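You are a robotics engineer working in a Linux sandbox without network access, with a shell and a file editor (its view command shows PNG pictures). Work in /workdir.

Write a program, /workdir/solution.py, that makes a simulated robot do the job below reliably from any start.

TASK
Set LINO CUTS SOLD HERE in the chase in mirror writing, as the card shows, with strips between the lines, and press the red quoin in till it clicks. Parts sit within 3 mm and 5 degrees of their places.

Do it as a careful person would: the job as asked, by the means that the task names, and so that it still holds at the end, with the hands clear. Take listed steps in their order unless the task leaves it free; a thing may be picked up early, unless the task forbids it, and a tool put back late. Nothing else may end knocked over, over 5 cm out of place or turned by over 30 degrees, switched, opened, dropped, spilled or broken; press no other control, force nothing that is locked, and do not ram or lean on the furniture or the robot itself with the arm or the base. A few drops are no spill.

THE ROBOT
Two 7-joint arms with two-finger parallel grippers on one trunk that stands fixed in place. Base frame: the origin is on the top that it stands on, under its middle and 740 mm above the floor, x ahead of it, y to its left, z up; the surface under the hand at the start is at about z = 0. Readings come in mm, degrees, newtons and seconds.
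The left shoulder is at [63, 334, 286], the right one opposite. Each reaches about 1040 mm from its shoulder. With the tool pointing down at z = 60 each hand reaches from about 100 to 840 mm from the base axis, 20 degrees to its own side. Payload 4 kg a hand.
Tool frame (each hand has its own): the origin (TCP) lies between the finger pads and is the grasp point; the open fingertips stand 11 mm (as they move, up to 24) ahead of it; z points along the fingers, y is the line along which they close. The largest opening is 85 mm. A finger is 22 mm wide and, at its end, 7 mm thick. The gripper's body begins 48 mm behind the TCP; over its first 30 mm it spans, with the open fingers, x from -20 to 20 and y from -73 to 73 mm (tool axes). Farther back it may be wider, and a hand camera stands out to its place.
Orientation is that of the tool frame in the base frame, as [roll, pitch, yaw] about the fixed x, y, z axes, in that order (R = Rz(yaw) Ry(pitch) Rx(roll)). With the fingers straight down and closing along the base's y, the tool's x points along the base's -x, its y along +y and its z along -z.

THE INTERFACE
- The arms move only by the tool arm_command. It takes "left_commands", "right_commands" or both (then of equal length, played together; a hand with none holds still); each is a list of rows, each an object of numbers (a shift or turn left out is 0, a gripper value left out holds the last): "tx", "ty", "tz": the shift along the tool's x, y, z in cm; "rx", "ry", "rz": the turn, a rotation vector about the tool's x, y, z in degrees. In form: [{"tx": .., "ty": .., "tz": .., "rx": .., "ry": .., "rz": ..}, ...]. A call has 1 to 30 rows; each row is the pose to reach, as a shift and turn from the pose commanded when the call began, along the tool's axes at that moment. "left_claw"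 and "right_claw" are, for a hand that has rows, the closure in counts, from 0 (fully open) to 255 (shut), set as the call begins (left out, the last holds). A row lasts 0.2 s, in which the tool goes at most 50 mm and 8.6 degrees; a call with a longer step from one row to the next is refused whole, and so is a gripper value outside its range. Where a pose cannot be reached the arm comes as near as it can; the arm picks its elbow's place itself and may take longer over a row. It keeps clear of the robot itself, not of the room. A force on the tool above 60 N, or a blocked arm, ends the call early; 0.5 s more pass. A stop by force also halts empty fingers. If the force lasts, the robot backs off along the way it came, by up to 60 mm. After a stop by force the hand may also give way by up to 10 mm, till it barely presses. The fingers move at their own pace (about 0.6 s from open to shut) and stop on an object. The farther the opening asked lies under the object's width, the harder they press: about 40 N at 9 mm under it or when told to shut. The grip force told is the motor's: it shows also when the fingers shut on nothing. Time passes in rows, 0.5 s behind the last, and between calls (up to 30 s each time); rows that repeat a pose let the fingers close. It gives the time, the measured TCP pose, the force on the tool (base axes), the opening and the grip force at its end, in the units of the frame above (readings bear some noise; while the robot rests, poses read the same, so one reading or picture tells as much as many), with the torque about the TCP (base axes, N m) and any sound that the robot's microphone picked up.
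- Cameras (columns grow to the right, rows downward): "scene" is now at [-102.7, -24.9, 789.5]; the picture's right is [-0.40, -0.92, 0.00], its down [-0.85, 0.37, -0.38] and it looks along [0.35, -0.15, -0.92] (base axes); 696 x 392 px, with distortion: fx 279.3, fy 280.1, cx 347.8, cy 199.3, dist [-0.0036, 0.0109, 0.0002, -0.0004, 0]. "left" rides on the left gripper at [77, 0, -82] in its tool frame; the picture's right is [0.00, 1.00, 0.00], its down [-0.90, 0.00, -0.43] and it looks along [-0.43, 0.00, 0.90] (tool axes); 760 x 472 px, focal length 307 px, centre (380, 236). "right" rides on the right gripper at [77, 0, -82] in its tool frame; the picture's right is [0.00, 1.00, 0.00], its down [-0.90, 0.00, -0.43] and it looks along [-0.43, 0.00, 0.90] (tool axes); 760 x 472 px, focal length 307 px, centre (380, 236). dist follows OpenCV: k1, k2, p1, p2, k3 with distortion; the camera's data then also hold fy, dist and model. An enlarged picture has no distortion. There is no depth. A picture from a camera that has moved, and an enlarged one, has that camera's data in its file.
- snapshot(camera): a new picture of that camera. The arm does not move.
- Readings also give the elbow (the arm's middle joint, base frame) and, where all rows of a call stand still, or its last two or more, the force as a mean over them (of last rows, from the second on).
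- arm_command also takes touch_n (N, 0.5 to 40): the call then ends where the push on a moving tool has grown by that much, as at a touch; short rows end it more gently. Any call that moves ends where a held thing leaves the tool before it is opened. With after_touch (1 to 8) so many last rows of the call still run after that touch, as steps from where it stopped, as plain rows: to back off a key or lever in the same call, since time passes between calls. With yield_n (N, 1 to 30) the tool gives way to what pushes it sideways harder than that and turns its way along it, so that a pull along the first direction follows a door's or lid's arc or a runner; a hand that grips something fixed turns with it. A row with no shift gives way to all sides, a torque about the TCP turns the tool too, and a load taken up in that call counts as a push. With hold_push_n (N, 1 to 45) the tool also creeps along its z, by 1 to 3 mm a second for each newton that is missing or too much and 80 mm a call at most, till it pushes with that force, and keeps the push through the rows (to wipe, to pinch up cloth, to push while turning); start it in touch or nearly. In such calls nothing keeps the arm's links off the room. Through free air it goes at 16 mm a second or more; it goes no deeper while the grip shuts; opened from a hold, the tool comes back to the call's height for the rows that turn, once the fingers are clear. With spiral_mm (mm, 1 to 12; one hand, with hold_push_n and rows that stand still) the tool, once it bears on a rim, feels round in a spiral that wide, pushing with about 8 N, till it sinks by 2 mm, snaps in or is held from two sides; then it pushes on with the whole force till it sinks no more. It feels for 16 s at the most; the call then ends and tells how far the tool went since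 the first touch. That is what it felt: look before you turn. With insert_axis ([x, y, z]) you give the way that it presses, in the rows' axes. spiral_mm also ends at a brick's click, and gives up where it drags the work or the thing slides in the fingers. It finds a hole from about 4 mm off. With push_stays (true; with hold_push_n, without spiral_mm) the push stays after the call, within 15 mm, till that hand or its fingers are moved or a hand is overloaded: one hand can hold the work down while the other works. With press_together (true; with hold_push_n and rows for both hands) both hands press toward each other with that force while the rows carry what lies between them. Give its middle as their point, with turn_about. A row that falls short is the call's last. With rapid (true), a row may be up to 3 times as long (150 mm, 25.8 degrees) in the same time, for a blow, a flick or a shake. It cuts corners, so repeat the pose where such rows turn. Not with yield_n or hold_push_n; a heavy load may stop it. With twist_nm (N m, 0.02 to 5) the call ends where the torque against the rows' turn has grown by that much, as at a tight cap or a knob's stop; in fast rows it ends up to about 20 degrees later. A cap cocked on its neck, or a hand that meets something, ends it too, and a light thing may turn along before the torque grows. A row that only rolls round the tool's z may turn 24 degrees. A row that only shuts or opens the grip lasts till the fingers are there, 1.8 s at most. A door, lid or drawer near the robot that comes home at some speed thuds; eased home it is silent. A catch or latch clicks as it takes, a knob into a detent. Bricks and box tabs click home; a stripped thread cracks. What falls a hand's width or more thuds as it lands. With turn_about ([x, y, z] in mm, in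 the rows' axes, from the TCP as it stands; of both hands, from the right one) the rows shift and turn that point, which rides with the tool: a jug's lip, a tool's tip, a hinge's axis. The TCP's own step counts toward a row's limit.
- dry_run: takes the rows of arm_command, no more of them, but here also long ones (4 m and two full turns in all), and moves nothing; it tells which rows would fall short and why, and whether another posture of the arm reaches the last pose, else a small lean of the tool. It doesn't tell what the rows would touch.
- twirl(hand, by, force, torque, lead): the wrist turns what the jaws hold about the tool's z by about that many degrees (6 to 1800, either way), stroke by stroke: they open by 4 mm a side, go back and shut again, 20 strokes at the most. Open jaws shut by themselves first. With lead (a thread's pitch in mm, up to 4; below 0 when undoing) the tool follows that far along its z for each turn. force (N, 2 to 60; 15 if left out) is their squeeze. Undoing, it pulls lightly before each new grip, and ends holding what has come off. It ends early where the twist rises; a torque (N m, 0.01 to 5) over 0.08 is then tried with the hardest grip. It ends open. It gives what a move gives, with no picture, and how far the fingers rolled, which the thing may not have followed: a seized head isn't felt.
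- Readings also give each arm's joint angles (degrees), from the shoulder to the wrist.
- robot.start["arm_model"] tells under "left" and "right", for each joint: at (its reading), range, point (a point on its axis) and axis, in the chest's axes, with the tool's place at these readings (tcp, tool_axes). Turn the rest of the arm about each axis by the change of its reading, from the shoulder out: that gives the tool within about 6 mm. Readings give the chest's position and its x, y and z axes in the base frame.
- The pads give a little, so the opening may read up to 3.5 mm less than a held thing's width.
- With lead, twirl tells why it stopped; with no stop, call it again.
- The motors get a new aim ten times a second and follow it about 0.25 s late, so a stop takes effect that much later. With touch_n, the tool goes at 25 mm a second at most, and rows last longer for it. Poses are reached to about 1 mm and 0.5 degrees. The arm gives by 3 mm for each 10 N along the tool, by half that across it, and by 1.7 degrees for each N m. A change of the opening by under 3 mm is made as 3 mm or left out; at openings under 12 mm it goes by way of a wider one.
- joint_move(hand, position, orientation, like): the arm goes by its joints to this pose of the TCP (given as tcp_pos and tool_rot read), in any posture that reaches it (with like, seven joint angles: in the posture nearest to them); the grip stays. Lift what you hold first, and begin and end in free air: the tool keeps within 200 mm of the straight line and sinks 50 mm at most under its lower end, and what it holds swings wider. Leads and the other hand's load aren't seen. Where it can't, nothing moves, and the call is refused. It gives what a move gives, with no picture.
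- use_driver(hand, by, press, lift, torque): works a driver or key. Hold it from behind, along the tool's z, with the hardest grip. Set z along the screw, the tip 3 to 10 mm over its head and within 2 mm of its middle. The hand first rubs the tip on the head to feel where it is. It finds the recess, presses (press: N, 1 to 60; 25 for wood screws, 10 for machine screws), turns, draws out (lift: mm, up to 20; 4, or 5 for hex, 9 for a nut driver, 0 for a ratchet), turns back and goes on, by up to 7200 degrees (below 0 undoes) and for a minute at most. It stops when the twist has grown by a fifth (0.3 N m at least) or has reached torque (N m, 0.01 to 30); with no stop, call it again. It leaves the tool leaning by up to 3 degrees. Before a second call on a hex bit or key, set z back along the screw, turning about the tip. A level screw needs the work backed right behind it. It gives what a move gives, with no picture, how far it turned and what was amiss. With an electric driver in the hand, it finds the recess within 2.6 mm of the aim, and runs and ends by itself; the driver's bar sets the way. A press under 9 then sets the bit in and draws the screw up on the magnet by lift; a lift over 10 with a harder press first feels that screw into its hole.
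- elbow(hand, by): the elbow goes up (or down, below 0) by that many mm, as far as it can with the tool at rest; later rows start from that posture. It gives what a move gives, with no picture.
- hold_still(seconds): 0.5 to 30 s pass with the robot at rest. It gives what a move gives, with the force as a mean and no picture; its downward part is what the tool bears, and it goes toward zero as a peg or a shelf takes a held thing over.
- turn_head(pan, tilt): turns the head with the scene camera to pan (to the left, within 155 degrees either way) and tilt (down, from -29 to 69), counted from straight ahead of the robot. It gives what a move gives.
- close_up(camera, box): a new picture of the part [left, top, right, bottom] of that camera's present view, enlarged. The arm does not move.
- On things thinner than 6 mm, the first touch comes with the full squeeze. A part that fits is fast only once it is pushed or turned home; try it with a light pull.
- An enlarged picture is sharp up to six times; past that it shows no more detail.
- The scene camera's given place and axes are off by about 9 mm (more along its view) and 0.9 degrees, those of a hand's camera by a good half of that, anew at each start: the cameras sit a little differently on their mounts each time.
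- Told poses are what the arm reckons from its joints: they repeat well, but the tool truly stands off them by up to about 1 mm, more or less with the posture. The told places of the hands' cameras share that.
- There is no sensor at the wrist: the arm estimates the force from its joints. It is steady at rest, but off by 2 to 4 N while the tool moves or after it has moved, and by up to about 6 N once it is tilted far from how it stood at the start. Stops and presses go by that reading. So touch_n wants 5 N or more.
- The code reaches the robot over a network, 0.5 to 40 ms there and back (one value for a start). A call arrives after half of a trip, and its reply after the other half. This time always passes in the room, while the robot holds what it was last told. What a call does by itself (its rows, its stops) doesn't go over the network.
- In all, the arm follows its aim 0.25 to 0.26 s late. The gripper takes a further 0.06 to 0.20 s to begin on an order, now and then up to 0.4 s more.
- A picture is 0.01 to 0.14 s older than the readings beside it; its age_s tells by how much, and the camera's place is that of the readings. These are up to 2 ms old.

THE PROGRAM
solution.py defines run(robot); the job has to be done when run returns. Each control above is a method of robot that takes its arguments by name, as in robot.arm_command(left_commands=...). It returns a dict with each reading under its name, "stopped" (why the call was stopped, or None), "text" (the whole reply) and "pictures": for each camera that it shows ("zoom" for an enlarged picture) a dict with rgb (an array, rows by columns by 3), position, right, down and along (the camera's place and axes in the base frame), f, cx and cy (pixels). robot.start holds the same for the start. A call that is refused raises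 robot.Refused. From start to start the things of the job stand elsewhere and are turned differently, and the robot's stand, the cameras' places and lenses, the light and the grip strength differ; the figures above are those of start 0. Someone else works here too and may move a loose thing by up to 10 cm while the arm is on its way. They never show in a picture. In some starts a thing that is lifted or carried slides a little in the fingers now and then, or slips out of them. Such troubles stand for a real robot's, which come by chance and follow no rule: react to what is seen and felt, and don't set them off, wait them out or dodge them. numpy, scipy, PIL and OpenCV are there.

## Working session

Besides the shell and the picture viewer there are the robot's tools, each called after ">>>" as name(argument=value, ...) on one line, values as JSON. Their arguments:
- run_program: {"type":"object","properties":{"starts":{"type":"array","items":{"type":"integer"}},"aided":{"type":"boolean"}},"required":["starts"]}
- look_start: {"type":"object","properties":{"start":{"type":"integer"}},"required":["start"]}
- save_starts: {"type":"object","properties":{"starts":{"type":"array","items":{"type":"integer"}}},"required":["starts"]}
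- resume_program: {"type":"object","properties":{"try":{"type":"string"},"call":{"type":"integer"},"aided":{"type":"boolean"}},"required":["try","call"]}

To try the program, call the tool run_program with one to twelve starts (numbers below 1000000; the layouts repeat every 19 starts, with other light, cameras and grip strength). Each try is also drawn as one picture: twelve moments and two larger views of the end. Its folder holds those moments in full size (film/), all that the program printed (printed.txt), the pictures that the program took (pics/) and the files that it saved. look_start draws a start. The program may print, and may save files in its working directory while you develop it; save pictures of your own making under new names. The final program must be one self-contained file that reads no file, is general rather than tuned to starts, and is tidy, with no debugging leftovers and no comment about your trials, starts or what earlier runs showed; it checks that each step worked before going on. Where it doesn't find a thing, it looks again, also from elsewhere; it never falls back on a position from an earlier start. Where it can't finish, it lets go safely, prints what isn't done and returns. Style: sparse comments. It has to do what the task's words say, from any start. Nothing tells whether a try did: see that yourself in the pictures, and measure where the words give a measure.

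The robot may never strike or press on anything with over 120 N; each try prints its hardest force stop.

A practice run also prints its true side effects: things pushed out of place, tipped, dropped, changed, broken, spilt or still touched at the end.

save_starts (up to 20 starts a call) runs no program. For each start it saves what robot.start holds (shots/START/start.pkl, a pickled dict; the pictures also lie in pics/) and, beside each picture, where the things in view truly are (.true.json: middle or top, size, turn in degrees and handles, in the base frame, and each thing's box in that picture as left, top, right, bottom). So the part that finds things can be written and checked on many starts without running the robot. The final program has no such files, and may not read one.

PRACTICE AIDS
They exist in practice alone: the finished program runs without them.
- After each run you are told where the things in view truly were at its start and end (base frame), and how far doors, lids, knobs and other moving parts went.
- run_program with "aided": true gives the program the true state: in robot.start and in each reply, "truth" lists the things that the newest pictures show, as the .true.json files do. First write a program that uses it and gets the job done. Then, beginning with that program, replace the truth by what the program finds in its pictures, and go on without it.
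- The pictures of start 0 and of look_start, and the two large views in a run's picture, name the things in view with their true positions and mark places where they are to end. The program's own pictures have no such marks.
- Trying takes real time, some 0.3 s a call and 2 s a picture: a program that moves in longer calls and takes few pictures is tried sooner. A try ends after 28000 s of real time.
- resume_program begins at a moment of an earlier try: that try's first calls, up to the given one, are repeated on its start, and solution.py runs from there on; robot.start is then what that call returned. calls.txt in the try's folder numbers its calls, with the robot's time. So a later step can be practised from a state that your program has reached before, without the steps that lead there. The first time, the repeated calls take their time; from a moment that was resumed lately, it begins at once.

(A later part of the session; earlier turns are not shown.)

```bash
cd /workdir && cat dev/src/c_room.py dev/src/e_plan.py
```

```text
# ---------------------------------------------------------------- reach and room

SHOULDER = dict(left=np.array([60, 330, 285.8]), right=np.array([60, -330, 285.8]))
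UPPER, FORE, WRIST = 420.8, 314.4, 309.5
LIMITS, LAST_LIMIT = 8, 6
# The room that is left to the wall and the boards, before and after the cameras are calibrated.
FIRST_DOUBT, DOUBT = 35.0, 14.0
CAMERA, GAZE = np.array([77.0, 0, -82]), np.array([-0.31, 0, 0.95])


def state_of(pose):
    """Place, yaw and lean of a tool pose: the numbers in which ways are planned."""
    lean = unit(np.cross([0, 0, -1], pose[:3, 2])) * np.degrees(np.arccos(np.clip(-pose[2, 2], -1, 1)))
    return np.r_[pose[:3, 3], yaw_of(twist(np.r_[0, 0, 0, -lean]) @ pose @ DOWN), lean[:2]]


def poses_of(states):
    poses = np.tile(np.eye(4), (len(states), 1, 1))
    lean = Rotation.from_rotvec(states[:, [4, 5, 3]] * [1, 1, 0], degrees=True)
    poses[:, :3, :3] = (lean * Rotation.from_rotvec(states[:, 3:4] * [0, 0, 1], degrees=True)).as_matrix()
    poses[:, :3, 3] = states[:, :3]
    return poses @ DOWN


def between(start, end, step, turn=7.5):
    """Tool poses from one state to another, gentle at both ends."""
    change = end - start
    count = max(np.linalg.norm(change[:3]) / step, (abs(change[3]) + np.linalg.norm(change[4:])) / turn)
    ticks = np.arange(int(np.ceil(count + 1)))
    shares = np.cumsum(np.minimum(1, np.minimum(ticks + 1, ticks[::-1] + 1) / 2))
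    return poses_of(start + change * (shares / shares[-1])[:, None])


def posture(side, poses):
    """With the elbow up: the elbow's places, the arm's bearings, the last joint, and how far each limit is."""
    reach = poses[:, :3, 3] - WRIST * poses[:, :3, 2] - SHOULDER[side]
    length = np.linalg.norm(reach, axis=1)
    bearing = np.arctan2(reach[:, 1], reach[:, 0])
    lift = np.arccos(reach[:, 2] / length) - np.arccos(
        np.clip((UPPER ** 2 + length ** 2 - FORE ** 2) / (2 * UPPER * length), -1, 1))
    bend = np.arccos(np.clip((length ** 2 - UPPER ** 2 - FORE ** 2) / (2 * UPPER * FORE), -1, 1))
    elbow = SHOULDER[side] + UPPER * Rotation.from_euler("ZY", np.c_[bearing, lift]).apply([0, 0, 1])
    forearm = Rotation.from_euler("ZY", np.c_[bearing, lift + bend]).as_matrix()
    wrist = forearm.transpose(0, 2, 1) @ poses[:, :3, :3] * [-1, -1, 1]
    roll, pitch = np.degrees([np.arctan2(wrist[:, 1, 2], wrist[:, 0, 2]), np.arccos(wrist[:, 2, 2].clip(-1, 1))])
    last, bearing = np.degrees([np.arctan2(wrist[:, 2, 1], -wrist[:, 2, 0]), bearing])
    angles = np.c_[pitch - 10, 110 - pitch, 110 - abs(roll), 165 - abs(last), 150 - abs(bearing)]
    return elbow, bearing, last, np.c_[length - 251, 727 - length, np.hypot(*reach.T[:2]) - 200, 3 * angles]


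def hand_shape(gap):
    """The hand as balls in the tool's frame: rows of x, y, z and radius."""
    half, tip = gap / 2, fingertip(gap)
    finger = [(x, half + y, tip - z, 0) for x in (-11, 0, 11) for y, z in ((0, 0), (7, 0), (14, 13), (14, 25))]
    one_side = np.array(finger + [(0, half + 12, tip - 42, 17), (0, 30 + half / 2, -48, 24), (85, 42, -95, 24)])
    middle = [(85, 0, -95, 24), (50, 0, -125, 35), (0, 0, -68, 32)] + [(0, 0, -z, 47) for z in range(115, 320, 48)]
    return np.vstack([one_side, one_side * [1, -1, 1, 1], middle])


def arm_shape(side, poses, elbows, hand):
    """Middles and radii of the balls that make up the arm at each pose."""
    wrists = poses[:, :3, 3] - WRIST * poses[:, :3, 2]
    links = [elbows + share * (wrists - elbows) for share in (0, 0.25, 0.5, 0.75)]
    links += [elbows + share * (SHOULDER[side] - elbows) for share in (0.2, 0.4, 0.6)]
    middles = hand[:, :3] @ poses[:, :3, :3].transpose(0, 2, 1) + poses[:, None, :3, 3]
    return np.concatenate([middles, np.stack(links, axis=1)], axis=1), np.r_[hand[:, 3], [58] * len(links)]


class Room:
    """What is known of the things on and around the table."""

    def __init__(self):
        self.chase = self.wall = self.outline = None
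        self.boards, self.loose, self.done, self.doubt, self.locked = {}, [], [], FIRST_DOUBT, False

    def listen(self, reply):
        """A snap tells that the quoin has gone home, a pop that it has come loose again."""
        for sound in re.findall("snap|click|pop", str(reply.get("heard"))):
            self.locked = sound != "pop"

    def set_parts(self):
        return [Part(slot.kind, self.chase @ slot.pose) for slot in self.done]

    def parts(self):
        return self.loose + self.set_parts()

    def strays(self):
        return [part for part in self.loose if on_chase(self.chase, [part.middle(), *part.outline()], -3).any()]

    def lies_level(self, part):
        """Whether a part stands upright, on the table or wholly on the chase's bed."""
        outline = apply(np.linalg.inv(self.chase), part.outline())[:, :2]
        in_chase = part.pose[2, 3] < BED + 1 and (abs(outline) < np.add(INNER, 1.5)).all()
        return part.stands_on_table() or in_chase and slant(part.pose) < 1

    def on_table(self, point, margin):
        return cv2.pointPolygonTest(self.outline, (float(point[0]), float(point[1])), True) > margin

    def off_wall(self, point):
        return -relative(self.wall, frame(*point))[1, 3]

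    def floors(self, point):
        """Heights on which a part may lie at this point."""
        return (0, BED, RIM) if on_chase(self.chase, point, 25) else (0,)

    def filled_to(self):
        return min([slot.y - SIZE[slot.kind][1] / 2 for slot in self.done], default=INNER[1])

    def slides(self, outline, beside, length):
        """(room at the end, shift) for each way in which a thing with this outline can slide freely on the table."""
        obstacles = self.boxes(beside)
        for yaw in range(0, 360, 15):
            shift = apply(frame(yaw=yaw), (length, 0, 0))
            track = outline + np.linspace(0, shift, 7)[:, None]
            gaps = np.min([box_distance(apply(inverse, track), *bounds) for inverse, *bounds, _ in obstacles], (0, 2))
            if gaps.min() > min(gaps[0], 8) - 1 and self.on_table(outline.mean(0) + shift, 30):
                yield gaps[-1], shift

    def ways_out(self, part):
        """Shifts that are free to a part, those toward open room and the chase first."""
        found = [(apart(frame(*shift) @ part.pose, self.chase) / 2 - min(gap, 60), shift)
                 for gap, shift in self.slides(part.outline(), part, 60)]
        return [shift for _, shift in sorted(found, key=lambda way: way[0])]

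    def chase_shifts(self):
        """Shifts that are free to the chase, the short ones first."""
        points = np.vstack([rectangle(*OUTER, 8)[0], np.maximum(rectangle(*HANDLE, 8)[0], (-np.inf, 0))])
        outline = apply(self.chase, np.c_[points, [BED] * len(points)])
        return [shift for length in (45, 70, 95) for _, shift in self.slides(outline, self.chase, length)]

    def screens(self):
        return board_boxes(self.boards, 2) + [solid for part in self.set_parts() for solid in part.boxes(1.5)]

    def shunned(self):
        """The air over the chase and over the set type, where nothing should fall."""
        shapes = [(self.chase, np.multiply(size, 2)) for size in (OUTER, HANDLE)]
        shapes += [(part.pose, SIZE[part.kind]) for part in self.set_parts()]
        return [box(pose, *corners((*size[:2], 2000))[[0, -1]], 25) for pose, size in shapes]

    def boxes(self, beside=None):
        """Obstacles, leaving out the part or the chase that the hand is to work at."""
        margin = np.clip(self.doubt + 1, 2, 15)
        found = [box(frame(), (-120, -40, 0), (50, 40, 900), margin)]
        found += [box(frame(*place[:2]), (-42, -42, 0), (42, 42, 330), margin + 3) for place in SHOULDER.values()]
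        # Higher up the wall gets more room, as the elbow's way is not known closely; then comes the shelf.
        found += [box(self.wall, (-3000, -depth, height), (3000, 1000, 3000), 12)
                  for depth, height in ((self.doubt, -1000), (65, 480), (SHELF_DEPTH, SHELF_HEIGHT))]
        found += board_boxes(self.boards, self.doubt)
        if "card" not in self.boards:
            # As long as the card has not been seen, all the place beside the sheet is kept for it.
            leaning = self.boards["sheet"] @ frame(roll=-LEAN)
            found += [box(leaning, (200, -50, 0), (520, 130, BOARDS["card"][1]), self.doubt)]
        if beside is self.chase:
            parts = [part for part in self.loose if part not in self.strays()]
        else:
            parts = [part for part in self.parts() if part is not beside]
            found += [box(self.chase, (-OUTER[0], -OUTER[1], 0), (*OUTER, BED), 1.5),
                      box(self.chase, (-HANDLE[0], OUTER[1], 0), (*HANDLE, RIM), 2.5)]
            for pose in (self.chase, self.chase @ frame(yaw=180)):
                found += [box(pose, (INNER[0], -OUTER[1], 0), (*OUTER, RIM), 2),
                          box(pose, (-OUTER[0], INNER[1], 0), (*OUTER, RIM), 2)]
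        return found + [solid for part in parts for solid in part.boxes(2.5)]


def clearances(side, poses, hand, obstacles):
    """For each pose, how far it keeps from each limit of the arm and each obstacle; below 0 is too near."""
    poses = np.asarray(poses)
    elbows, _, _, limits = posture(side, poses)
    middles, radii = arm_shape(side, poses, elbows, hand)
    gaps = [(box_distance(apply(inverse, middles), low, high) - radii).min(1) - margin
            for inverse, low, high, margin in obstacles]
    return np.c_[limits, np.array(gaps).T, (middles[..., 2] - 1.2 * radii).min(1) - 1]


# ---------------------------------------------------------------- what goes where, and how it is held

HOVER, PRESS, MOST_LEAN, NO_WAY = 42.0, 0.7, 62.0, 1000


class Slot:
    """A part's place in the chase, with all before it pushed up to the head and the right side."""

    def __init__(self, kind, x, y, ends_line=False):
        self.kind, self.x, self.y, self.ends_line = kind, x, y, ends_line
        self.pose, self.setback = frame(x, y, BED), 19.0 if kind == "strip" else 0.0

    def way_in(self):
        """Poses of the part in the chase: it comes down with room to spare and slides up to its neighbours."""
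        x, y = self.x, self.y - self.setback
        if self.kind in WIDTH and not self.ends_line:
            return [frame(x - 3, y - 3, 30), frame(x - 3, y - 3, BED + 1), frame(x + PRESS, y + PRESS, BED + 1),
                    frame(x, y, BED)]
        if self.kind in WIDTH:
            level = RIM + 2.5
            return [frame(x - 3, y - 2.5, 30), frame(x - 3, y - 2.5, level), frame(x + PRESS, y - 2.5, level),
                    frame(x + PRESS / 2, y - 2.5, BED + 1), frame(x + PRESS / 2, y + PRESS, BED + 1), frame(x, y, BED)]
        if self.kind == "quoin":
            level = RIM + 2.5
            return [frame(x, y - 3, 32), frame(x, y - 3, level), frame(x, y + 1 + PRESS, level), frame(x, y, level),
                    frame(x, y, BED + 4)]
        return [frame(x - 2.5, y, 32), frame(x - 2.5, y, RIM + 4), frame(x - 2.5, y, RIM, pitch=4.5),
                frame(x + PRESS / 2, y, RIM, pitch=4.5), frame(x + PRESS / 2, y, RIM - 5), frame(x, y, BED)]


def layout():
    slots, y = [], INNER[1]
    for line in LINES:
        if slots:
            slots.append(Slot("strip", INNER[0] - 50, y - 8))
            y -= 16
        x = INNER[0]
        for index, letter in enumerate(line, 1):
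            slots.append(Slot(letter, x - WIDTH[letter] / 2, y - 15, index == len(line)))
            x -= WIDTH[letter]
        y -= 30
    return slots + [Slot("quoin", 0, (y - INNER[1]) / 2)]


class Grip:
    """A way to hold a part: the tool's pose in the part's frame, the width held and the opening before."""

    def __init__(self, part, tips, width, spare, cost):
        self.part, self.width, self.opening, self.cost = part, width, width + 2 * spare, cost
        self.pose = tips @ DOWN @ frame(z=-fingertip(width))

    def tools(self, pose):
        return [frame(z=height) @ pose @ self.pose for height in (0, HOVER / 2, HOVER)]


def setting_grips(part, lean):
    """Grips that keep the fingers above the rim and off the letter beside."""
    kind, grips = part.kind, []
    flips = (0, 180) if kind in SYMMETRIC else (0,)
    for flip, yaw, pitch, spare in product(flips, (0, 180), {lean, -lean}, (12, 8, 5)):
        slope = np.sin(np.radians(pitch))
        if kind in WIDTH:
            x, z, width = min(0, WIDTH[kind] / 2 - 13.5 - 8 * max(slope, 0)), RIM - BED + 1 + 11 * abs(slope), 30
        else:
            x, z, width = (0, 4 + 5 * abs(slope), 16) if kind == "strip" else (0, KNOB[2] - 7, KNOB[1])
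        tips = frame(yaw=flip) @ frame(x, 0, z, pitch=pitch) @ frame(yaw=yaw)
        grips.append((flip, Grip(part, tips, width, spare, 12 - spare)))
    return grips


def fetching_grips(part):
    """Any grip that will do to shift an upright part, leaning if need be."""
    kind, grips = part.kind, []
    length, depth, height = KNOB if kind == "quoin" else SIZE[kind]
    sides = [(0, depth), (180, depth)] + [(90, length), (270, length)] * (kind in WIDTH)
    skews = (0, -14, 14) if kind in WIDTH else (0,)
    shifts = (0, -25, 25) if kind == "strip" else (0,) if part.stands_on_table() else (0, -7, 7)
    pitches, rolls = range(-60, 61, 10), (0, -10, 10)
    for (yaw, width), skew, x, pitch, roll, spare in product(sides, skews, shifts, pitches, rolls, (12, 7)):
        low = 11 * abs(np.sin(np.radians(pitch))) + (width / 2 + spare + 7) * abs(np.sin(np.radians(roll)))
        z = max(height - (11 if part.stands_on_table() else 6), low + 2)
        cost = abs(pitch) + 3 * abs(roll) + 2 * abs(skew) + abs(x) / 2 + 2 * (12 - spare)
        if z < height - 4:
            grips.append(Grip(part, frame(x, 0, z, yaw + skew, pitch, roll), width, spare, cost))
    return grips


def turning_grips(part, keen):
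    """Grips on a tipped part, from above or leaning far enough to turn it over; if keen, awkward ones too."""
    kind, grips = part.kind, []
    length, _, height = part.solids()[-1]
    middle = frame(z=height / 2)
    body = frame(z=9) if kind == "quoin" else middle
    axes = [(body, SIZE[kind][1]), (middle @ frame(yaw=90), length), (middle @ frame(roll=90), height)]
    if keen and kind not in WIDTH:
        axes += [(frame(x, 0, SIZE[kind][2] / 2, roll=90), SIZE[kind][2]) for x in (-38, 38)]
    backs, rolls = dict(quoin=(0,), strip=(3,)).get(kind, (0, 4)), (0, -12, 12) if keen else (0,)
    for (axis, width), pitch, roll, flip, back in product(axes, range(-180, 180, 15), rolls, (0, 180), backs):
        tips = axis @ frame(pitch=pitch, roll=roll) @ frame(z=back, yaw=flip)
        if kind == "quoin" and width == length:
            if abs(pitch) > 90:
                continue
            tips = frame(z=11 * abs(tips[2, 0])) @ tips
        placed = part.pose @ tips
        if width < 60 and abs(placed[2, 1]) < 0.5 and slant(placed) < MOST_LEAN:
            cost = slant(placed) / 2 + 40 * placed[2, 0] + 3 * back + 3 * abs(roll)
            grips += [Grip(part, tips, width, spare, cost + 2 * (12 - spare)) for spare in (12, 7)]
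    return grips


def dragging_tools(part):
    """Poses of the tool, upright ones first, that have the shut fingertips on top of a part."""
    top = frame(*part.middle()[:2], max(apply(part.pose, corners(size))[:, 2].max() for size in part.solids()))
    turns = [(0, 0)] + list(product((15, 30, 45), range(0, 360, 45)))
    return np.array([top @ frame(yaw=bearing, pitch=lean) @ frame(z=fingertip(0), yaw=yaw) @ DOWN
                     for (lean, bearing), yaw in product(turns, range(0, 360, 30))])


def rim_tools(filled_to):
    """Poses of the tool in the chase's frame, astride the handle or a stretch of the rim that is still free."""
    x, y = np.add(OUTER, INNER) / 2
    places = [(0, HANDLE[1] - 3, 0), (0, -y, 0)]
    places += [(side * x, along, 90) for side in (-1, 1) for along in (-70, 0, 70) if along < filled_to - 20]
    return np.array([frame(x, y, BED + 2 + fingertip(0), yaw + flip) @ DOWN
                     for (x, y, yaw), flip in product(places, (0, 180))])


def landings(grip):
    """The stances in which this grip can lay its part down, no more tipped than it is now."""
    part, options = grip.part, stances(grip.part.kind)
    for kind, turns, lift, roll in (("strip", 1, 7, 40), ("quoin", 2, -2, 130)):
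        # Too long to be held by its ends, it is tilted until it rolls over when let go.
        if part.kind == kind and part.turns_needed() == turns:
            options.append(frame(z=lift) @ stance(kind, roll=roll))
    return [Part(part.kind, option) for option in options
            if slant(option @ grip.pose @ DOWN) < MOST_LEAN and slant(option) < slant(part.pose) + 45]


def settled(kind, pose):
    """The part once it has been let go at this pose and has rolled onto its nearest side."""
    if slant(pose) < 45:
        return Part(kind, frame(*pose[:2, 3], 0, yaw_of(pose)))
    return Part(kind, pose @ frame(roll=90 * round(slant(pose) / 90) - slant(pose)), sure=False)


def strain(arm, grips, poses, beside, opening=None):
    """How hard it is to be at these parts' poses with these grips; infinite where the arm cannot."""
    result = np.zeros(len(grips))
    openings = np.array([grip.opening if opening is None else grip.width + opening for grip in grips])
    for value in np.unique(openings):
        chosen = np.flatnonzero(openings == value)
        tools = np.array([grips[index].tools(poses[index]) for index in chosen])
        gaps = arm.room_at(tools.reshape(-1, 4, 4), hand_shape(value), beside)
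        reach, room = np.reshape(gaps, (2, len(chosen), -1)).min(2)
        costs = 25 * ramp(-reach, -60, 0) + 10 * ramp(-room, -3, 0)
        result[chosen] = np.where(np.minimum(reach, room) > 0, costs, np.inf)
    return result
```

```bash
cd /workdir && ls runs | grep -E "^04[1-3]" | head -30; for f in runs/*/log.txt; do grep -H "drag " $f | cut -c1-110; done | grep -v "^runs/049_start369" | head -20; grep -A22 "drag I" runs/043*/log.txt | grep -v elbow | cut -c1-330 | tail -14; grep -E "^\[(181|227) " runs/049_start369/log.txt; grep -o "I([^)]*)" runs/049_start369/log.txt | uniq
```

```text
042_start141
042_start145
042_start209
042_start247
042_start300
042_start301
042_start302
042_start303
042_start304
042_start305
042_start306
042_start307
043_start141
runs/043_start141/log.txt:[57 250s] drag I [ 561.79 -375.04    8.  ] doubt 0.5
runs/043_start141/log.txt:[73 269s] drag -> True
[66 259s]     r 5  [518.2, -361.9, 98.4] [-162.4, 11.4, -163.7] F [0.9, 0.2, 0.9] gap 0.0 q [ -1  30 -10 117  50  27 144] 
[67 260s]     r 5  [543.7, -347.1, 80.0] [-151.6, 5.7, -143.5] F [0.1, 0.8, 0.9] gap 0.0 q [ 12  35  -1 118  69  26 139] 
[68 260s]     r 5  [550.0, -363.5, 78.0] [-135.2, 0.1, -135.0] F [0.4, 1.7, 1.2] gap 0.0 q [ 26  41   8 124 100  35 109] 
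[69 262s]     r 13 {'touch_n': 6} [549.8, -363.4, 54.0] [-135.0, 0.1, -134.9] F [0.7, 1.4, 2.1] gap 0.0 q [ 26  45   9 124 106  36 102] 
[70 264s]     r 12 {'touch_n': 6} [549.9, -362.3, 36.1] [-135.0, 0.0, -134.9] F [0.4, 1.4, 2.2] gap 0.0 q [ 26  48   8 124 108  37  98] {'stopped': "stopped in row 12 (right hand): the force on the tool changed by as much as was asked; the commanded pose now lies on the row's line, as far along as the tool got"}
[71 266s]     r 12 {'touch_n': 25} [531.7, -345.8, 36.1] [-134.6, 0.0, -135.1] F [2.7, -0.9, 5.2] gap 0.0 q [ 29  48   7 126 106  39  96] 
[72 268s]     r 12 {'touch_n': 25} [508.7, -321.8, 35.9] [-134.6, 0.0, -135.1] F [2.2, 0.3, 5.8] gap 0.0 q [ 33  48   5 128 102  41  95] 
[73 269s]     r 5  [508.0, -320.6, 77.2] [-134.9, 0.0, -135.0] F [1.6, 1.1, 1.4] gap 0.0 q [ 33  41   5 128  94  40 106] 
[73 269s] drag -> True
[73 269s] search ['I']
[74 270s]     r 5  [481.2, -350.2, 100.6] [-142.3, 19.6, -158.2] F [1.2, 1.9, 1.4] gap 0.0 q [ 28  33   4 134  96  36  79] 
[75 271s]     r 5  [451.6, -384.5, 125.8] [-160.3, 33.1, 168.1] F [0.5, 1.3, 1.1] gap 0.0 q [ 21  24   5 138  93  31  57] 
[76 272s]     r 5  [422.6, -417.6, 151.9] [175.9, 33.8, 127.8] F [1.3, 1.4, 1.0] gap 0.0 q [ 14  15   7 140  83  25  44] 
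[77 273s]     r 5  [393.7, -451.0, 177.2] [159.9, 23.0, 91.9] F [0.8, 1.3, 2.2] gap 0.0 q [  6   6  10 140  60  21  45] 
[181 364s]     l 12 {'touch_n': 6} [533.2, -371.5, 48.1] [-153.0, 38.1, 174.6] F [-0.5, -2.0, 1.0] gap 0.0 q [62 66  6 63 40 10 96] {'stopped': "stopped in row 11 (left hand): the force on the tool changed by as much as was asked; the commanded pose now lies on the row's line, as far along as the tool got"}
[227 442s]     r 12 {'touch_n': 6} [530.0, -368.0, 45.0] [-139.1, 20.8, -157.3] F [0.0, -0.2, -0.5] gap 0.0 q [ 11  48 -13 127 108  52  72] {'stopped': "stopped in row 10 (right hand): the force on the tool changed by as much as was asked; the commanded pose now lies on the row's line, as far along as the tool got"}
I(545,-382,59)
I(546,-382,59)
I(542,-380,55)
I(538,-377,50)
I(538,-376,49)
I(535,-374,49)
I(533,-372,49)
```

```bash
cd /workdir && cat dev/src/d_arm.py
```

```text
# ---------------------------------------------------------------- arms

class Camera:
    def __init__(self, robot, name, room, arm=None):
        self.robot, self.name, self.room, self.arm = robot, name, room, arm
        self.fix, self.gains, self.wide, self.mount = np.zeros(6), np.ones(3, np.float32), None, None

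    def view(self, reply, name):
        self.room.listen(reply)
        picture = reply["pictures"][name]
        if not self.arm:
            return View(picture, self.fix, self.gains, self.room)
        view = View(dict(picture, position=apply(self.arm.tool, CAMERA)), self.fix, self.gains, self.room)
        view.hide_fingers(self.arm.tool, self.arm.gap)
        return view

    def carrier(self):
        return self.arm.tool if self.arm else frame()

    def look(self):
        reply = self.robot.snapshot(camera=self.name)
        gains = white_balance(reply["pictures"][self.name]["rgb"])
        self.gains = self.gains if gains is None else gains
        self.wide = self.view(reply, self.name)
        self.mount = relative(self.carrier(), self.wide.told)
        return self.wide

    def enlarge(self, point, zoom):
        """A close-up of what lies around a point."""
        size = np.array(self.wide.rgb.shape[1::-1])
        half = size / np.clip(zoom, 1, 6) / 2
        middle = np.clip(self.wide.project(point, self.carrier() @ self.mount @ twist(self.fix)), half, size - half)
        bounds = [int(round(value)) for value in np.r_[middle - half, middle + half]]
        return self.view(self.robot.close_up(camera=self.name, box=bounds), "zoom")


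class Arm:
    def __init__(self, robot, side, room):
        self.robot, self.side, self.room = robot, side, room
        self.camera = Camera(robot, side, room, self)
        self.other = self.held = self.seen = None
        self.parked, self.calibrated, self.width, self.asked, self.trail = False, False, 0.0, 0.0, []
        self.read(robot.start)
        self.aim, self.at_rest = self.tool, self.bulk()

    def read(self, reply):
        def reading(name):
            return np.array(reply[f"{self.side}_{name}"], float)

        self.room.listen(reply)
        self.tool = frame(*reading("tcp_pos"), *reading("tool_rot")[::-1])
        self.gap, self.force, self.elbow = float(reading("finger_gap")), reading("contact_force"), reading("elbow")
        self.joints = reading("joint angles")
        self.flipped = self.joints[5] < 0
        self.last_joint = wrap(self.joints[6] + 180 * self.flipped) * (1 if self.side == "left" else -1)

    def rows(self, poses):
        steps = np.array([untwist(relative(self.aim, pose)) for pose in poses]) / [10, 10, 10, 1, 1, 1]
        return [dict(zip(("tx", "ty", "tz", "rx", "ry", "rz"), step)) for step in steps.tolist()]

    def check_hold(self):
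        """Fingers that have closed further are empty, or have caught the part again so that it hangs lower."""
        empty = self.gap < self.asked + 3
        if self.held and (empty or self.gap < self.width - 4):
            kind, self.aim, self.width = self.held.kind, self.tool, self.gap
            self.held = None if empty else Part(kind, frame(z=12) @ self.held.pose)
            raise Trouble(f"the {kind} slipped {'out of' if empty else 'in'} the fingers")

    def follow(self, poses, opening=None, **options):
        """Moves through the poses, a row each; why it was stopped, if it was."""
        if opening is not None:
            counts = np.interp(opening, (0, 11.2, 22, 32, 52, 85.2), (255, 220, 190, 160, 100, 0))
            options[f"{self.side}_claw"], self.asked = int(round(counts)), opening
        self.parked = False
        for batch in np.array_split(np.array(poses), (len(poses) + 20) // 21):
            reply = self.robot.arm_command(**{f"{self.side}_commands": self.rows(batch)}, **options)
            self.read(reply)
            self.check_hold()
            lag = untwist(relative(batch[-1], self.tool))
            pushing, short = "hold_push_n" in options, np.linalg.norm(lag[:3]) > 6 or np.linalg.norm(lag[3:]) > 3
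            if reply["stopped"] or pushing or short:
                self.aim = self.tool
                return reply["stopped"] or not pushing and "fell short"
            # The commanded pose is never told, so it is tracked and drawn toward the readings in free air.
            self.aim = batch[-1] @ twist(lag * (0 if "touch_n" in options else 0.25))
        return None

    def line(self, goals, step, start=None):
        """Poses along straight lines through the goals."""
        poses, state = [], state_of(self.aim if start is None else start)
        for goal in goals:
            end = state_of(goal)
            end[3] = state[3] + wrap(end[3] - state[3])
            poses, state = poses + list(between(state, end, step, min(7.5, step))), end
        return poses

    def grip(self, opening):
        self.follow([self.aim] * 3, opening)
        self.width = self.gap

    def tips_at(self, point):
        """The pose, turned as now, that has the lowest corner of the shut fingertips at the point's height."""
        shift = point - apply(self.aim, (0, 0, fingertip(0))) + (0, 0, 11 * abs(self.aim[2, 0]))
        return frame(*shift) @ self.aim

    def let_go(self, wider):
        self.held = None
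        self.grip(self.gap + wider)

    def lowest(self):
        """The height of the lowest corner of the fingers and what they hold."""
        shape = self.shape()
        return apply(self.aim, shape[shape[:, 3] == 0, :3])[:, 2].min()

    def rise(self, height=55.0):
        if self.lowest() < height - 1:
            self.follow(self.line([frame(z=height - self.lowest()) @ self.aim], 12))

    def lay_down(self):
        """Lowers what the hand holds straight down until it touches, and lets go."""
        if self.held:
            self.follow(self.line([frame(z=-self.lowest()) @ self.aim], 4), touch_n=6)
            self.let_go(12)

    def see_held(self):
        """Measures how the part sits in the fingers: once it is gripped, and then how far it has slid down."""
        held, edges = self.held, part_edges(self.held.kind)
        view = self.camera.enlarge(apply(self.tool @ held.pose, (0, 0, 8)), 3.5 if held.kind in WIDTH else 1.6)
        if self.seen is None:
            pose, share = fit_part(view, held.kind, self.tool @ held.pose, (3, 2, 1, 0.6), GRIPPED)
        else:
            fits = [view.fit(edges, frame(z=-slide) @ view.pose @ self.seen, (0.7, 0.6), (0.05, 0.2, 1, 0, 0.3, 0.3))
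                    for slide in range(8)]
            pose, share = fits[np.argmax([share - 0.01 * slide for slide, (_, share) in enumerate(fits)])]
        if share < 0.45:
            raise Trouble(f"the {held.kind} does not sit well in the fingers")
        self.seen, held.pose = relative(view.pose, pose), relative(self.tool, pose)

    def shape(self, opening=None):
        hand, held = hand_shape(self.gap if opening is None else opening), self.held
        if held:
            points = np.vstack([corners(SIZE[held.kind]) * (share, 1, 1) for share in (1, 0.35)])
            hand = np.vstack([hand, np.c_[apply(held.pose, points), np.zeros(len(points))]])
        return hand

    def bulk(self):
        """The arm as it stands, as obstacles for the other one."""
        middles, radii = arm_shape(self.side, self.tool[None], self.elbow[None], self.shape())
        return [box(frame(*middle), 0, 0, radius + 25) for middle, radius in zip(middles[0], radii) if radius > 0]

    def obstacles(self, beside=None):
        return self.room.boxes(beside) + self.other.at_rest

    def room_at(self, poses, hand=None, beside=None):
        """For each pose, the least distance from the arm's limits and the least from any obstacle."""
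        gaps = clearances(self.side, poses, self.shape() if hand is None else hand, self.obstacles(beside))
        return gaps[:, :LIMITS].min(1), gaps[:, LIMITS:].min(1)

    def detours(self, start, end):
        """Stops to try on a way: round the shoulder, round the chase, back the way the hand came, and at random."""
        hub = SHOULDER[self.side][:2] @ (1, 1j)
        ends = np.array([start[:2], end[:2]]) @ (1, 1j) - hub
        middle = hub + abs(ends).mean() * np.exp(1j * np.angle(ends).mean())
        yield np.r_[middle.real, middle.imag, (start + end)[2:] / 2]
        if self.held:
            around = product((-105, 0, 105), (self.room.filled_to() - 50, -150, 180), [0])
            places = apply(self.room.chase, list(around))[:, :2]
            legs = np.linalg.norm(places[:, None] - [start[:2], end[:2]], axis=2)
            for index in np.argsort(legs.sum(1)):
                yield np.r_[places[index], (start + legs[index, 0] / legs[index].sum() * (end - start))[2:]]
        yield from (start + shift for shift in self.trail)
        random = np.random.default_rng(0)
        for spread in np.linspace(0.2, 2, 500):
            offset = spread * random.normal(size=6) * [90, 90, 60 * spread, 35, 10, 10]
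            offset[2] = abs(offset[2])
            yield start + random.uniform(-0.2, 1.2, 3).clip(0, 1)[[0, 0, 0, 1, 2, 2]] * (end - start) + offset

    def route(self, goal, opening, shunned=()):
        """The states at the corners of a free way to the goal that carries nothing over what is shunned; or None."""
        start, end = state_of(self.aim), state_of(goal)
        _, bearings, lasts, _ = posture(self.side, np.array([self.aim, goal]))
        wound = self.last_joint + wrap(lasts[0] - self.last_joint)
        turn = bearings[1] - bearings[0] - lasts[1] + wound
        end[3] = start[3] + turn + wrap(end[3] - start[3] - turn)
        hand, obstacles = self.shape(max(self.gap, opening or 0)), self.obstacles()

        def gaps(poses):
            aside = [box_distance(apply(inverse, poses[:, :3, 3]), low, high) - margin
                     for inverse, low, high, margin in shunned]
            return np.column_stack([clearances(self.side, poses, hand, obstacles), *aside])

        allowed = np.minimum(gaps(np.array([self.aim, goal])).min(0), 0) - 1
        if abs(wound) > 180:
            # The last joint has to unwind through the range that it otherwise keeps out of.
            allowed[LAST_LIMIT] = -np.inf

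        def free(poses):
            return (gaps(poses) >= allowed).all()

        def extend(ways, stop):
            nearest = sorted(ways[1:], key=lambda way: np.linalg.norm(way[-1] - stop))[:2]
            return next((way + [stop] for way in ways[:1] + nearest if free(between(way[-1], stop, 22))), None)

        def tightened(way):
            """Draws the stops of a high way down and in, so that what is carried cannot fall far."""
            for _, index, axes in product(range(4), range(1, len(way) - 1), (1, np.eye(6)[2])):
                before, stop, after = way[index - 1:index + 2]
                if stop[2] > max(start[2], end[2]) + 15:
                    nearer = (stop + share * axes * ((before + after) / 2 - stop) for share in (0.7, 0.4, 0.15))
                    way[index] = next((new for new in nearer if free(between(before, new, 22))
                                       and free(between(new, after, 22))), stop)
            return way

        if free(between(start, end, 22)):
            return [start, end]
        trees = [[start]], [[end]]
        for stop in self.detours(start, end):
            if free(poses_of(stop[None])):
                ways = [extend(tree, stop) for tree in trees]
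                if all(ways):
                    way = ways[0] + ways[1][-2::-1]
                    return tightened(way) if self.held else way
                for tree, way in zip(trees, ways):
                    tree += [way] if way else []
        return None

    def travel(self, goal, opening=None):
        stops = self.held and self.route(goal, opening, self.room.shunned()) or self.route(goal, opening)
        if stops is None:
            raise Blocked(f"the {self.side} hand finds no free way")
        self.trail = [stop - stops[-1] for stop in stops[-2::-1]]
        poses = np.vstack([between(a, b, 35) for a, b in zip(stops, stops[1:])] + [[goal]])
        # The elbow wanders as the hand moves, so it is put back up: more often near the wall or with a leaning hand.
        rows = int(np.interp(self.room.off_wall(SHOULDER[self.side]), (150, 350, 550), (3, 6, 20)))
        rows = min(rows, 5) if poses[:, 2, 2].max() > -0.9 else rows
        for batch in np.array_split(poses, (len(poses) + rows - 1) // rows):
            self.raise_elbow(30 + 2 * rows)
            stopped = self.follow(batch, opening)
            if stopped:
                raise Blocked(f"the {self.side} hand was stopped on its way: {stopped}")
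        self.raise_elbow(30 + 2 * rows)

    def raise_elbow(self, leeway):
        if np.linalg.norm(posture(self.side, self.tool[None])[0][0] - self.elbow) > leeway:
            self.read(self.robot.elbow(hand=self.side, by=300))
        swing, lift, spin, bend, roll, pitch, last = self.joints
        # An upright upper arm may have spun about itself, or the wrist flipped over; either would run into a stop.
        spun = abs(spin) > 80 and abs(lift) < 30
        if spun and self.tool[2, 3] > 130 or self.flipped and self.tool[2, 3] > 300:
            angles = Rotation.from_matrix(self.aim[:3, :3]).as_euler("xyz", degrees=True)
            roll, last = wrap(np.add((roll, last), 180 * self.flipped))
            like = [swing - spin, lift * np.cos(np.radians(spin)), 0, bend, roll, abs(pitch), last]
            with suppress(self.robot.Refused):
                self.read(self.robot.joint_move(hand=self.side, position=self.aim[:3, 3].tolist(),
                                                orientation=angles.tolist(), like=[float(angle) for angle in like]))

    def get_clear(self):
        """Shifts the hand, without turning it, the shortest way to where the whole arm has room."""
        shifts = np.array(sorted(product(range(-180, 181, 30), repeat=3), key=np.linalg.norm))
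        ways = state_of(self.aim) + np.c_[shifts, 0 * shifts][:, None] * np.linspace(0, 1, 5)[:, None]
        gaps = clearances(self.side, poses_of(ways.reshape(-1, 6)), self.shape(), self.obstacles())
        lack = np.minimum(gaps.reshape(len(shifts), 5, -1), 0)
        steady = (np.diff(lack, axis=1) > -0.5).all((1, 2))
        best = np.where(steady, lack[:, -1].sum(1), -np.inf).argmax()
        stopped = best and self.follow(between(ways[best, 0], ways[best, -1], 20))
        if stopped:
            raise Blocked(f"the {self.side} arm is hemmed in")

    def travel_to_best(self, goals, costs, opening=None):
        """Goes to the cheapest of the goals that it can get to; whether there was one."""
        reach, room = self.room_at(goals, self.shape(opening))
        costs = np.asarray(costs) + 30 * ramp(-reach, -40, 0) + 30 * ramp(-room, -20, 0)
        for index in [index for index in np.argsort(costs) if min(reach[index], room[index]) > 0][:5]:
            try:
                self.travel(goals[index], opening)
                return True
            except Blocked:
                self.rise()
        return False

    def face(self, point, distance, yaw=None, slope=8):
        """Brings the hand's camera to look down at a point, about `slope` off the vertical."""
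        goals, costs = [], []
        yaw = state_of(self.aim)[3] if yaw is None else yaw
        for turn, pitch, more in product(range(-180, 180, 15), (15, 0, -15, -30, 30), (0, 60, 140)):
            pose = frame(yaw=yaw + turn, pitch=pitch) @ DOWN
            pose[:3, 3] = point - apply(pose, CAMERA + GAZE * (distance + more))
            if pose[2, 3] > 80:
                goals.append(pose)
                costs.append(0.6 * abs(turn) + abs(18 - pitch - slope) + more / 3)
        return self.travel_to_best(goals, costs, 85)

    def park(self):
        """Raises the hand and swings it out of the way of the other arm and of the scene camera."""
        if self.parked:
            return
        self.rise()
        outward = 1 if self.side == "left" else -1
        goals, costs = [], []
        perches = ((400, 380, 0), (290, 400, 0), (290, 470, 0), (750, 470, -40), (880, 470, -60))
        for bearing, turn, (radius, height, pitch) in product(range(75, -40, -5), (0, -90, 90, 180), perches):
            swing = frame(*SHOULDER[self.side][:2], height, outward * bearing)
            goals.append(swing @ frame(x=radius, pitch=pitch) @ frame(yaw=180 + turn) @ DOWN)
            spin = abs(wrap(state_of(goals[-1])[3] - state_of(self.aim)[3]))
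            costs.append(-3 * bearing + (height + abs(radius - 400) / 2 + spin) / 10)
        if not self.travel_to_best(goals, costs):
            raise Blocked(f"the {self.side} arm cannot get out of the way")
        self.parked, self.at_rest = True, self.bulk()
```

```bash
cd /workdir && for d in runs/0[34]*_start*; do n=${d##*start}; if [ $((n%19)) -eq 8 ] && [ -f $d/log.txt ]; then echo "$d fetchI=$(grep -c 'fetch I' $d/log.txt) $(grep -o "boards.*" $d/log.txt | tail -1| sed 's/array//g') $(grep 'approach [lr].* I ' $d/log.txt | head -1 | cut -d']' -f2-)"; fi; done; cat dev/h.py; cat dev/mockall.sh; ls dev
```

```text
runs/030_start141 fetchI=6 boards {'card': ([ 489., -490.,    0.,  -91.]), 'sheet': ([499. , -65. ,   0. , -97.5])} wall [752.8  -6.6   0.  -90.5]  approach right I [ 544.6 -382.8    0.    59.1] tool [ 543. -374.   34.   75.  -22.   -4.] open 54
runs/031_start8 fetchI=0 boards {'card': ([ 494. , -489. ,    0. ,  -90.5]), 'sheet': ([499. , -61. ,   0. , -96.5])} wall [750.   0.   0. -90.] 
runs/032_start141 fetchI=6 boards {'card': ([ 493. , -488. ,    0. ,  -90.5]), 'sheet': ([498. , -64. ,   0. , -96.5])} wall [750.   0.   0. -90.]  approach right I [ 545.6 -382.4    0.    60. ] tool [ 544. -374.   34.   76.  -22.   -4.] open 54
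runs/032_start160 fetchI=6 boards {'card': ([ 491., -492.,    0.,  -91.]), 'sheet': ([500., -66.,   0., -97.])} wall [750.   0.   0. -90.]  approach right I [ 544.6 -382.7    0.    59.2] tool [ 543. -374.   34.   75.  -22.   -4.] open 54
runs/040_start236 fetchI=5 boards {'card': ([ 498. , -491. ,    0. ,  -90.5]), 'sheet': ([497., -63.,   0., -96.])} wall [752.    6.6   0.  -89.5]  approach right I [ 546.2 -381.9    0.    59.7] tool [ 544. -373.   34.   75.  -22.   -4.] open 54
runs/042_start141 fetchI=17 boards {'card': ([ 494., -488.,    0.,  -91.]), 'sheet': ([498., -62.,   0., -97.])} wall [750.   0.   0. -90.]  approach right I [ 545.6 -382.1    0.    59.4] tool [ 544. -373.   33.   75.  -22.   -4.] open 44
runs/043_start141 fetchI=9   approach left I [ 520.5 -343.6    8.    88. ] tool [ 504. -332.   25.  178.   -2.  -45.] open 37.0
runs/044_start312 fetchI=5 boards {'card': ([ 495. , -489. ,    0. ,  -90.5]), 'sheet': ([498. , -63. ,   0. , -96.5])} wall [747.1   6.5   0.  -89.5]  approach right I [ 545.2 -381.1    0.    59.5] tool [ 543. -372.   34.   75.  -22.   -4.] open 54
runs/044_start331 fetchI=5 boards {'card': ([ 495., -489.,    0.,  -90.]), 'sheet': ([497., -63.,   0., -96.])} wall [752.1   6.6   0.  -89.5]  approach right I [ 545.7 -381.9    0.    59.6] tool [ 544. -373.   33.   75.  -22.   -4.] open 44
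runs/046_start350 fetchI=5 boards {'card': ([ 495. , -490. ,    0. ,  -90.5]), 'sheet': ([498., -64.,   0., -96.])} wall [752.    6.6   0.  -89.5]  approach right I [ 545.  -382.4    0.    59.1] tool [ 543. -373.   34.   75.  -22.   -4.] open 54
runs/049_start369 fetchI=25 boards {'card': ([ 490., -490.,    0.,  -91.]), 'sheet': ([499. , -63. ,   0. , -97.5])} wall [755.   0.   0. -90.] 
exec(open('/workdir/dev/lib.py').read())
import re
def ctx(run):
    L=open(f'/workdir/runs/{run}/log.txt').read().splitlines(); M=picmap(run); fix={}; side=None
    for l in L:
        if m:=re.search(r'calibrate_hand (left|right)',l): side=m[1]
        if m:=re.search(r'calibrate_hand -> \[(.*?)\] \[(.*?)\]',l): fix[side]=np.array(m[1].split(),float); c=np.array(m[2].split(),float); chase=frame(*c)
        if m:=re.search(r'get_bearings -> scene \[(.*?)\] boards (.*) wall \[(.*?)\]',l): fix['scene']=np.array(m[1].split(),float); B={k:frame(*v) for k,v in eval(m[2],dict(array=np.array)).items()}; wall=frame(*np.array(m[3].split(),float))
    moves=[]; RM=room_of(B); RM.chase=chase; RM.wall=wall
    for l in L:
        if m:=re.match(r"\[(\d+) \d+s\]     ([lr]) \d+ (?:\{.*?\})? \[(.*?)\] \[(.*?)\] F .* gap ([\d.]+)",l):
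            moves.append((int(m[1]),dict(l='left',r='right')[m[2]],frame(*eval(m[3]),*eval(m[4])[::-1]),float(m[5])))
    def view(call):
        f=M[call]; p=loadpic(f); cam=f.split('_')[-1][:-4]; wide=max(k for k in M if k<=call and 'zoom' not in M[k]); 
        P=pickle.load(open(f'/workdir/runs/{run}/poses.pkl','rb')); cam=P[call][1]['camera']
        wide=max(k for k in M if k<=call and M[k].endswith(cam+'.png')); g=white_balance(loadpic(M[wide])['rgb'])
        if cam=='scene': return View(p,fix[cam],g,RM),None
        _,_,tool,gap=[m for m in moves if m[0]<call and m[1]==cam][-1]
        v=View(dict(p,position=apply(tool,CAMERA)),fix.get(cam,np.zeros(6)),np.ones(3,np.float32) if g is None else g,RM); v.hide_fingers(tool,gap); return v,tool
    return dict(room=RM,view=view,L=L,M=M,chase=chase,B=B,wall=wall,fix=fix,moves=moves)
export OMP_NUM_THREADS=1 OPENBLAS_NUM_THREADS=1
cd /workdir; a=""; b=""; i=0
for x in "$@"; do if [ $((i%2)) = 0 ]; then a="$a $x"; else b="$b $x"; fi; i=$((i+1)); done
python3 dev/mock.py $a > /tmp/a.txt 2>&1 &
python3 dev/mock.py $b > /tmp/b.txt 2>&1; wait
cat /tmp/a.txt /tmp/b.txt | sed -e 's/park\[ *135. *-\?610. *400. *-\?15.\]//g' -e 's/\[-\?0. -\?0. -\?0.\]//g' | cut -c1-600 | sort -n
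base.py
build.py
carry.py
col.py
debug.py
drops.py
dump.py
ed.py
ends.py
fit0.py
fit1.py
fit2.py
gl.py
h.py
keen.py
lib.py
m.py
mean.pkl
mock.py
mockall.sh
oldworld
oldworld2
p.py
quit.py
quoins.pkl
res141.py
res227.py
set83.pkl
shift.py
sl.sh
src
src_015
src_016
src_018
src_019
src_020
src_021
src_022pre
src_027
src_028
src_029
src_030
src_032
src_034
src_035
src_040
src_044
src_047
src_049
stats.py
t1.py
t10.py
t100.py
t101.py
t11.py
t12.py
t13.py
t14.py
t15.py
t16.py
t2.py
t20.py
t21.py
t22.py
t23.py
t24.py
t25.py
t26.py
t27.py
t28.py
t29.py
t3.py
t30.py
t31.py
t32.py
t33.py
t4.py
t40.py
t41.py
t42.py
t43.py
t44.py
t45.py
t46.py
t47.py
t48.py
t5.py
t50.py
t51.py
t52.py
t53.py
t54.py
t55.py
t56.py
t57.py
t58.py
t59.py
t6.py
t60.py
t61.py
t62.py
t63.py
t64.py
t65.py
t66.py
t67.py
t68.py
t7.py
t70.py
t71.sh
t72.py
t73.py
t74.py
t8.py
t80.py
t81.py
t82.py
t83.py
t84.py
t85.py
t86.py
t87.py
t88.py
t89.py
t9.py
t90.py
t91.py
t92.py
t93.py
t94.py
t95.py
t96.py
t97.py
t98.py
t99.py
v1_debug.py
world0.pkl
world1.pkl
world10.pkl
world11.pkl
world12.pkl
world13.pkl
world14.pkl
world15.pkl
world16.pkl
world17.pkl
world18.pkl
world2.pkl
world3.pkl
world4.pkl
world5.pkl
world6.pkl
world7.pkl
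world8.pkl
world9.pkl
```

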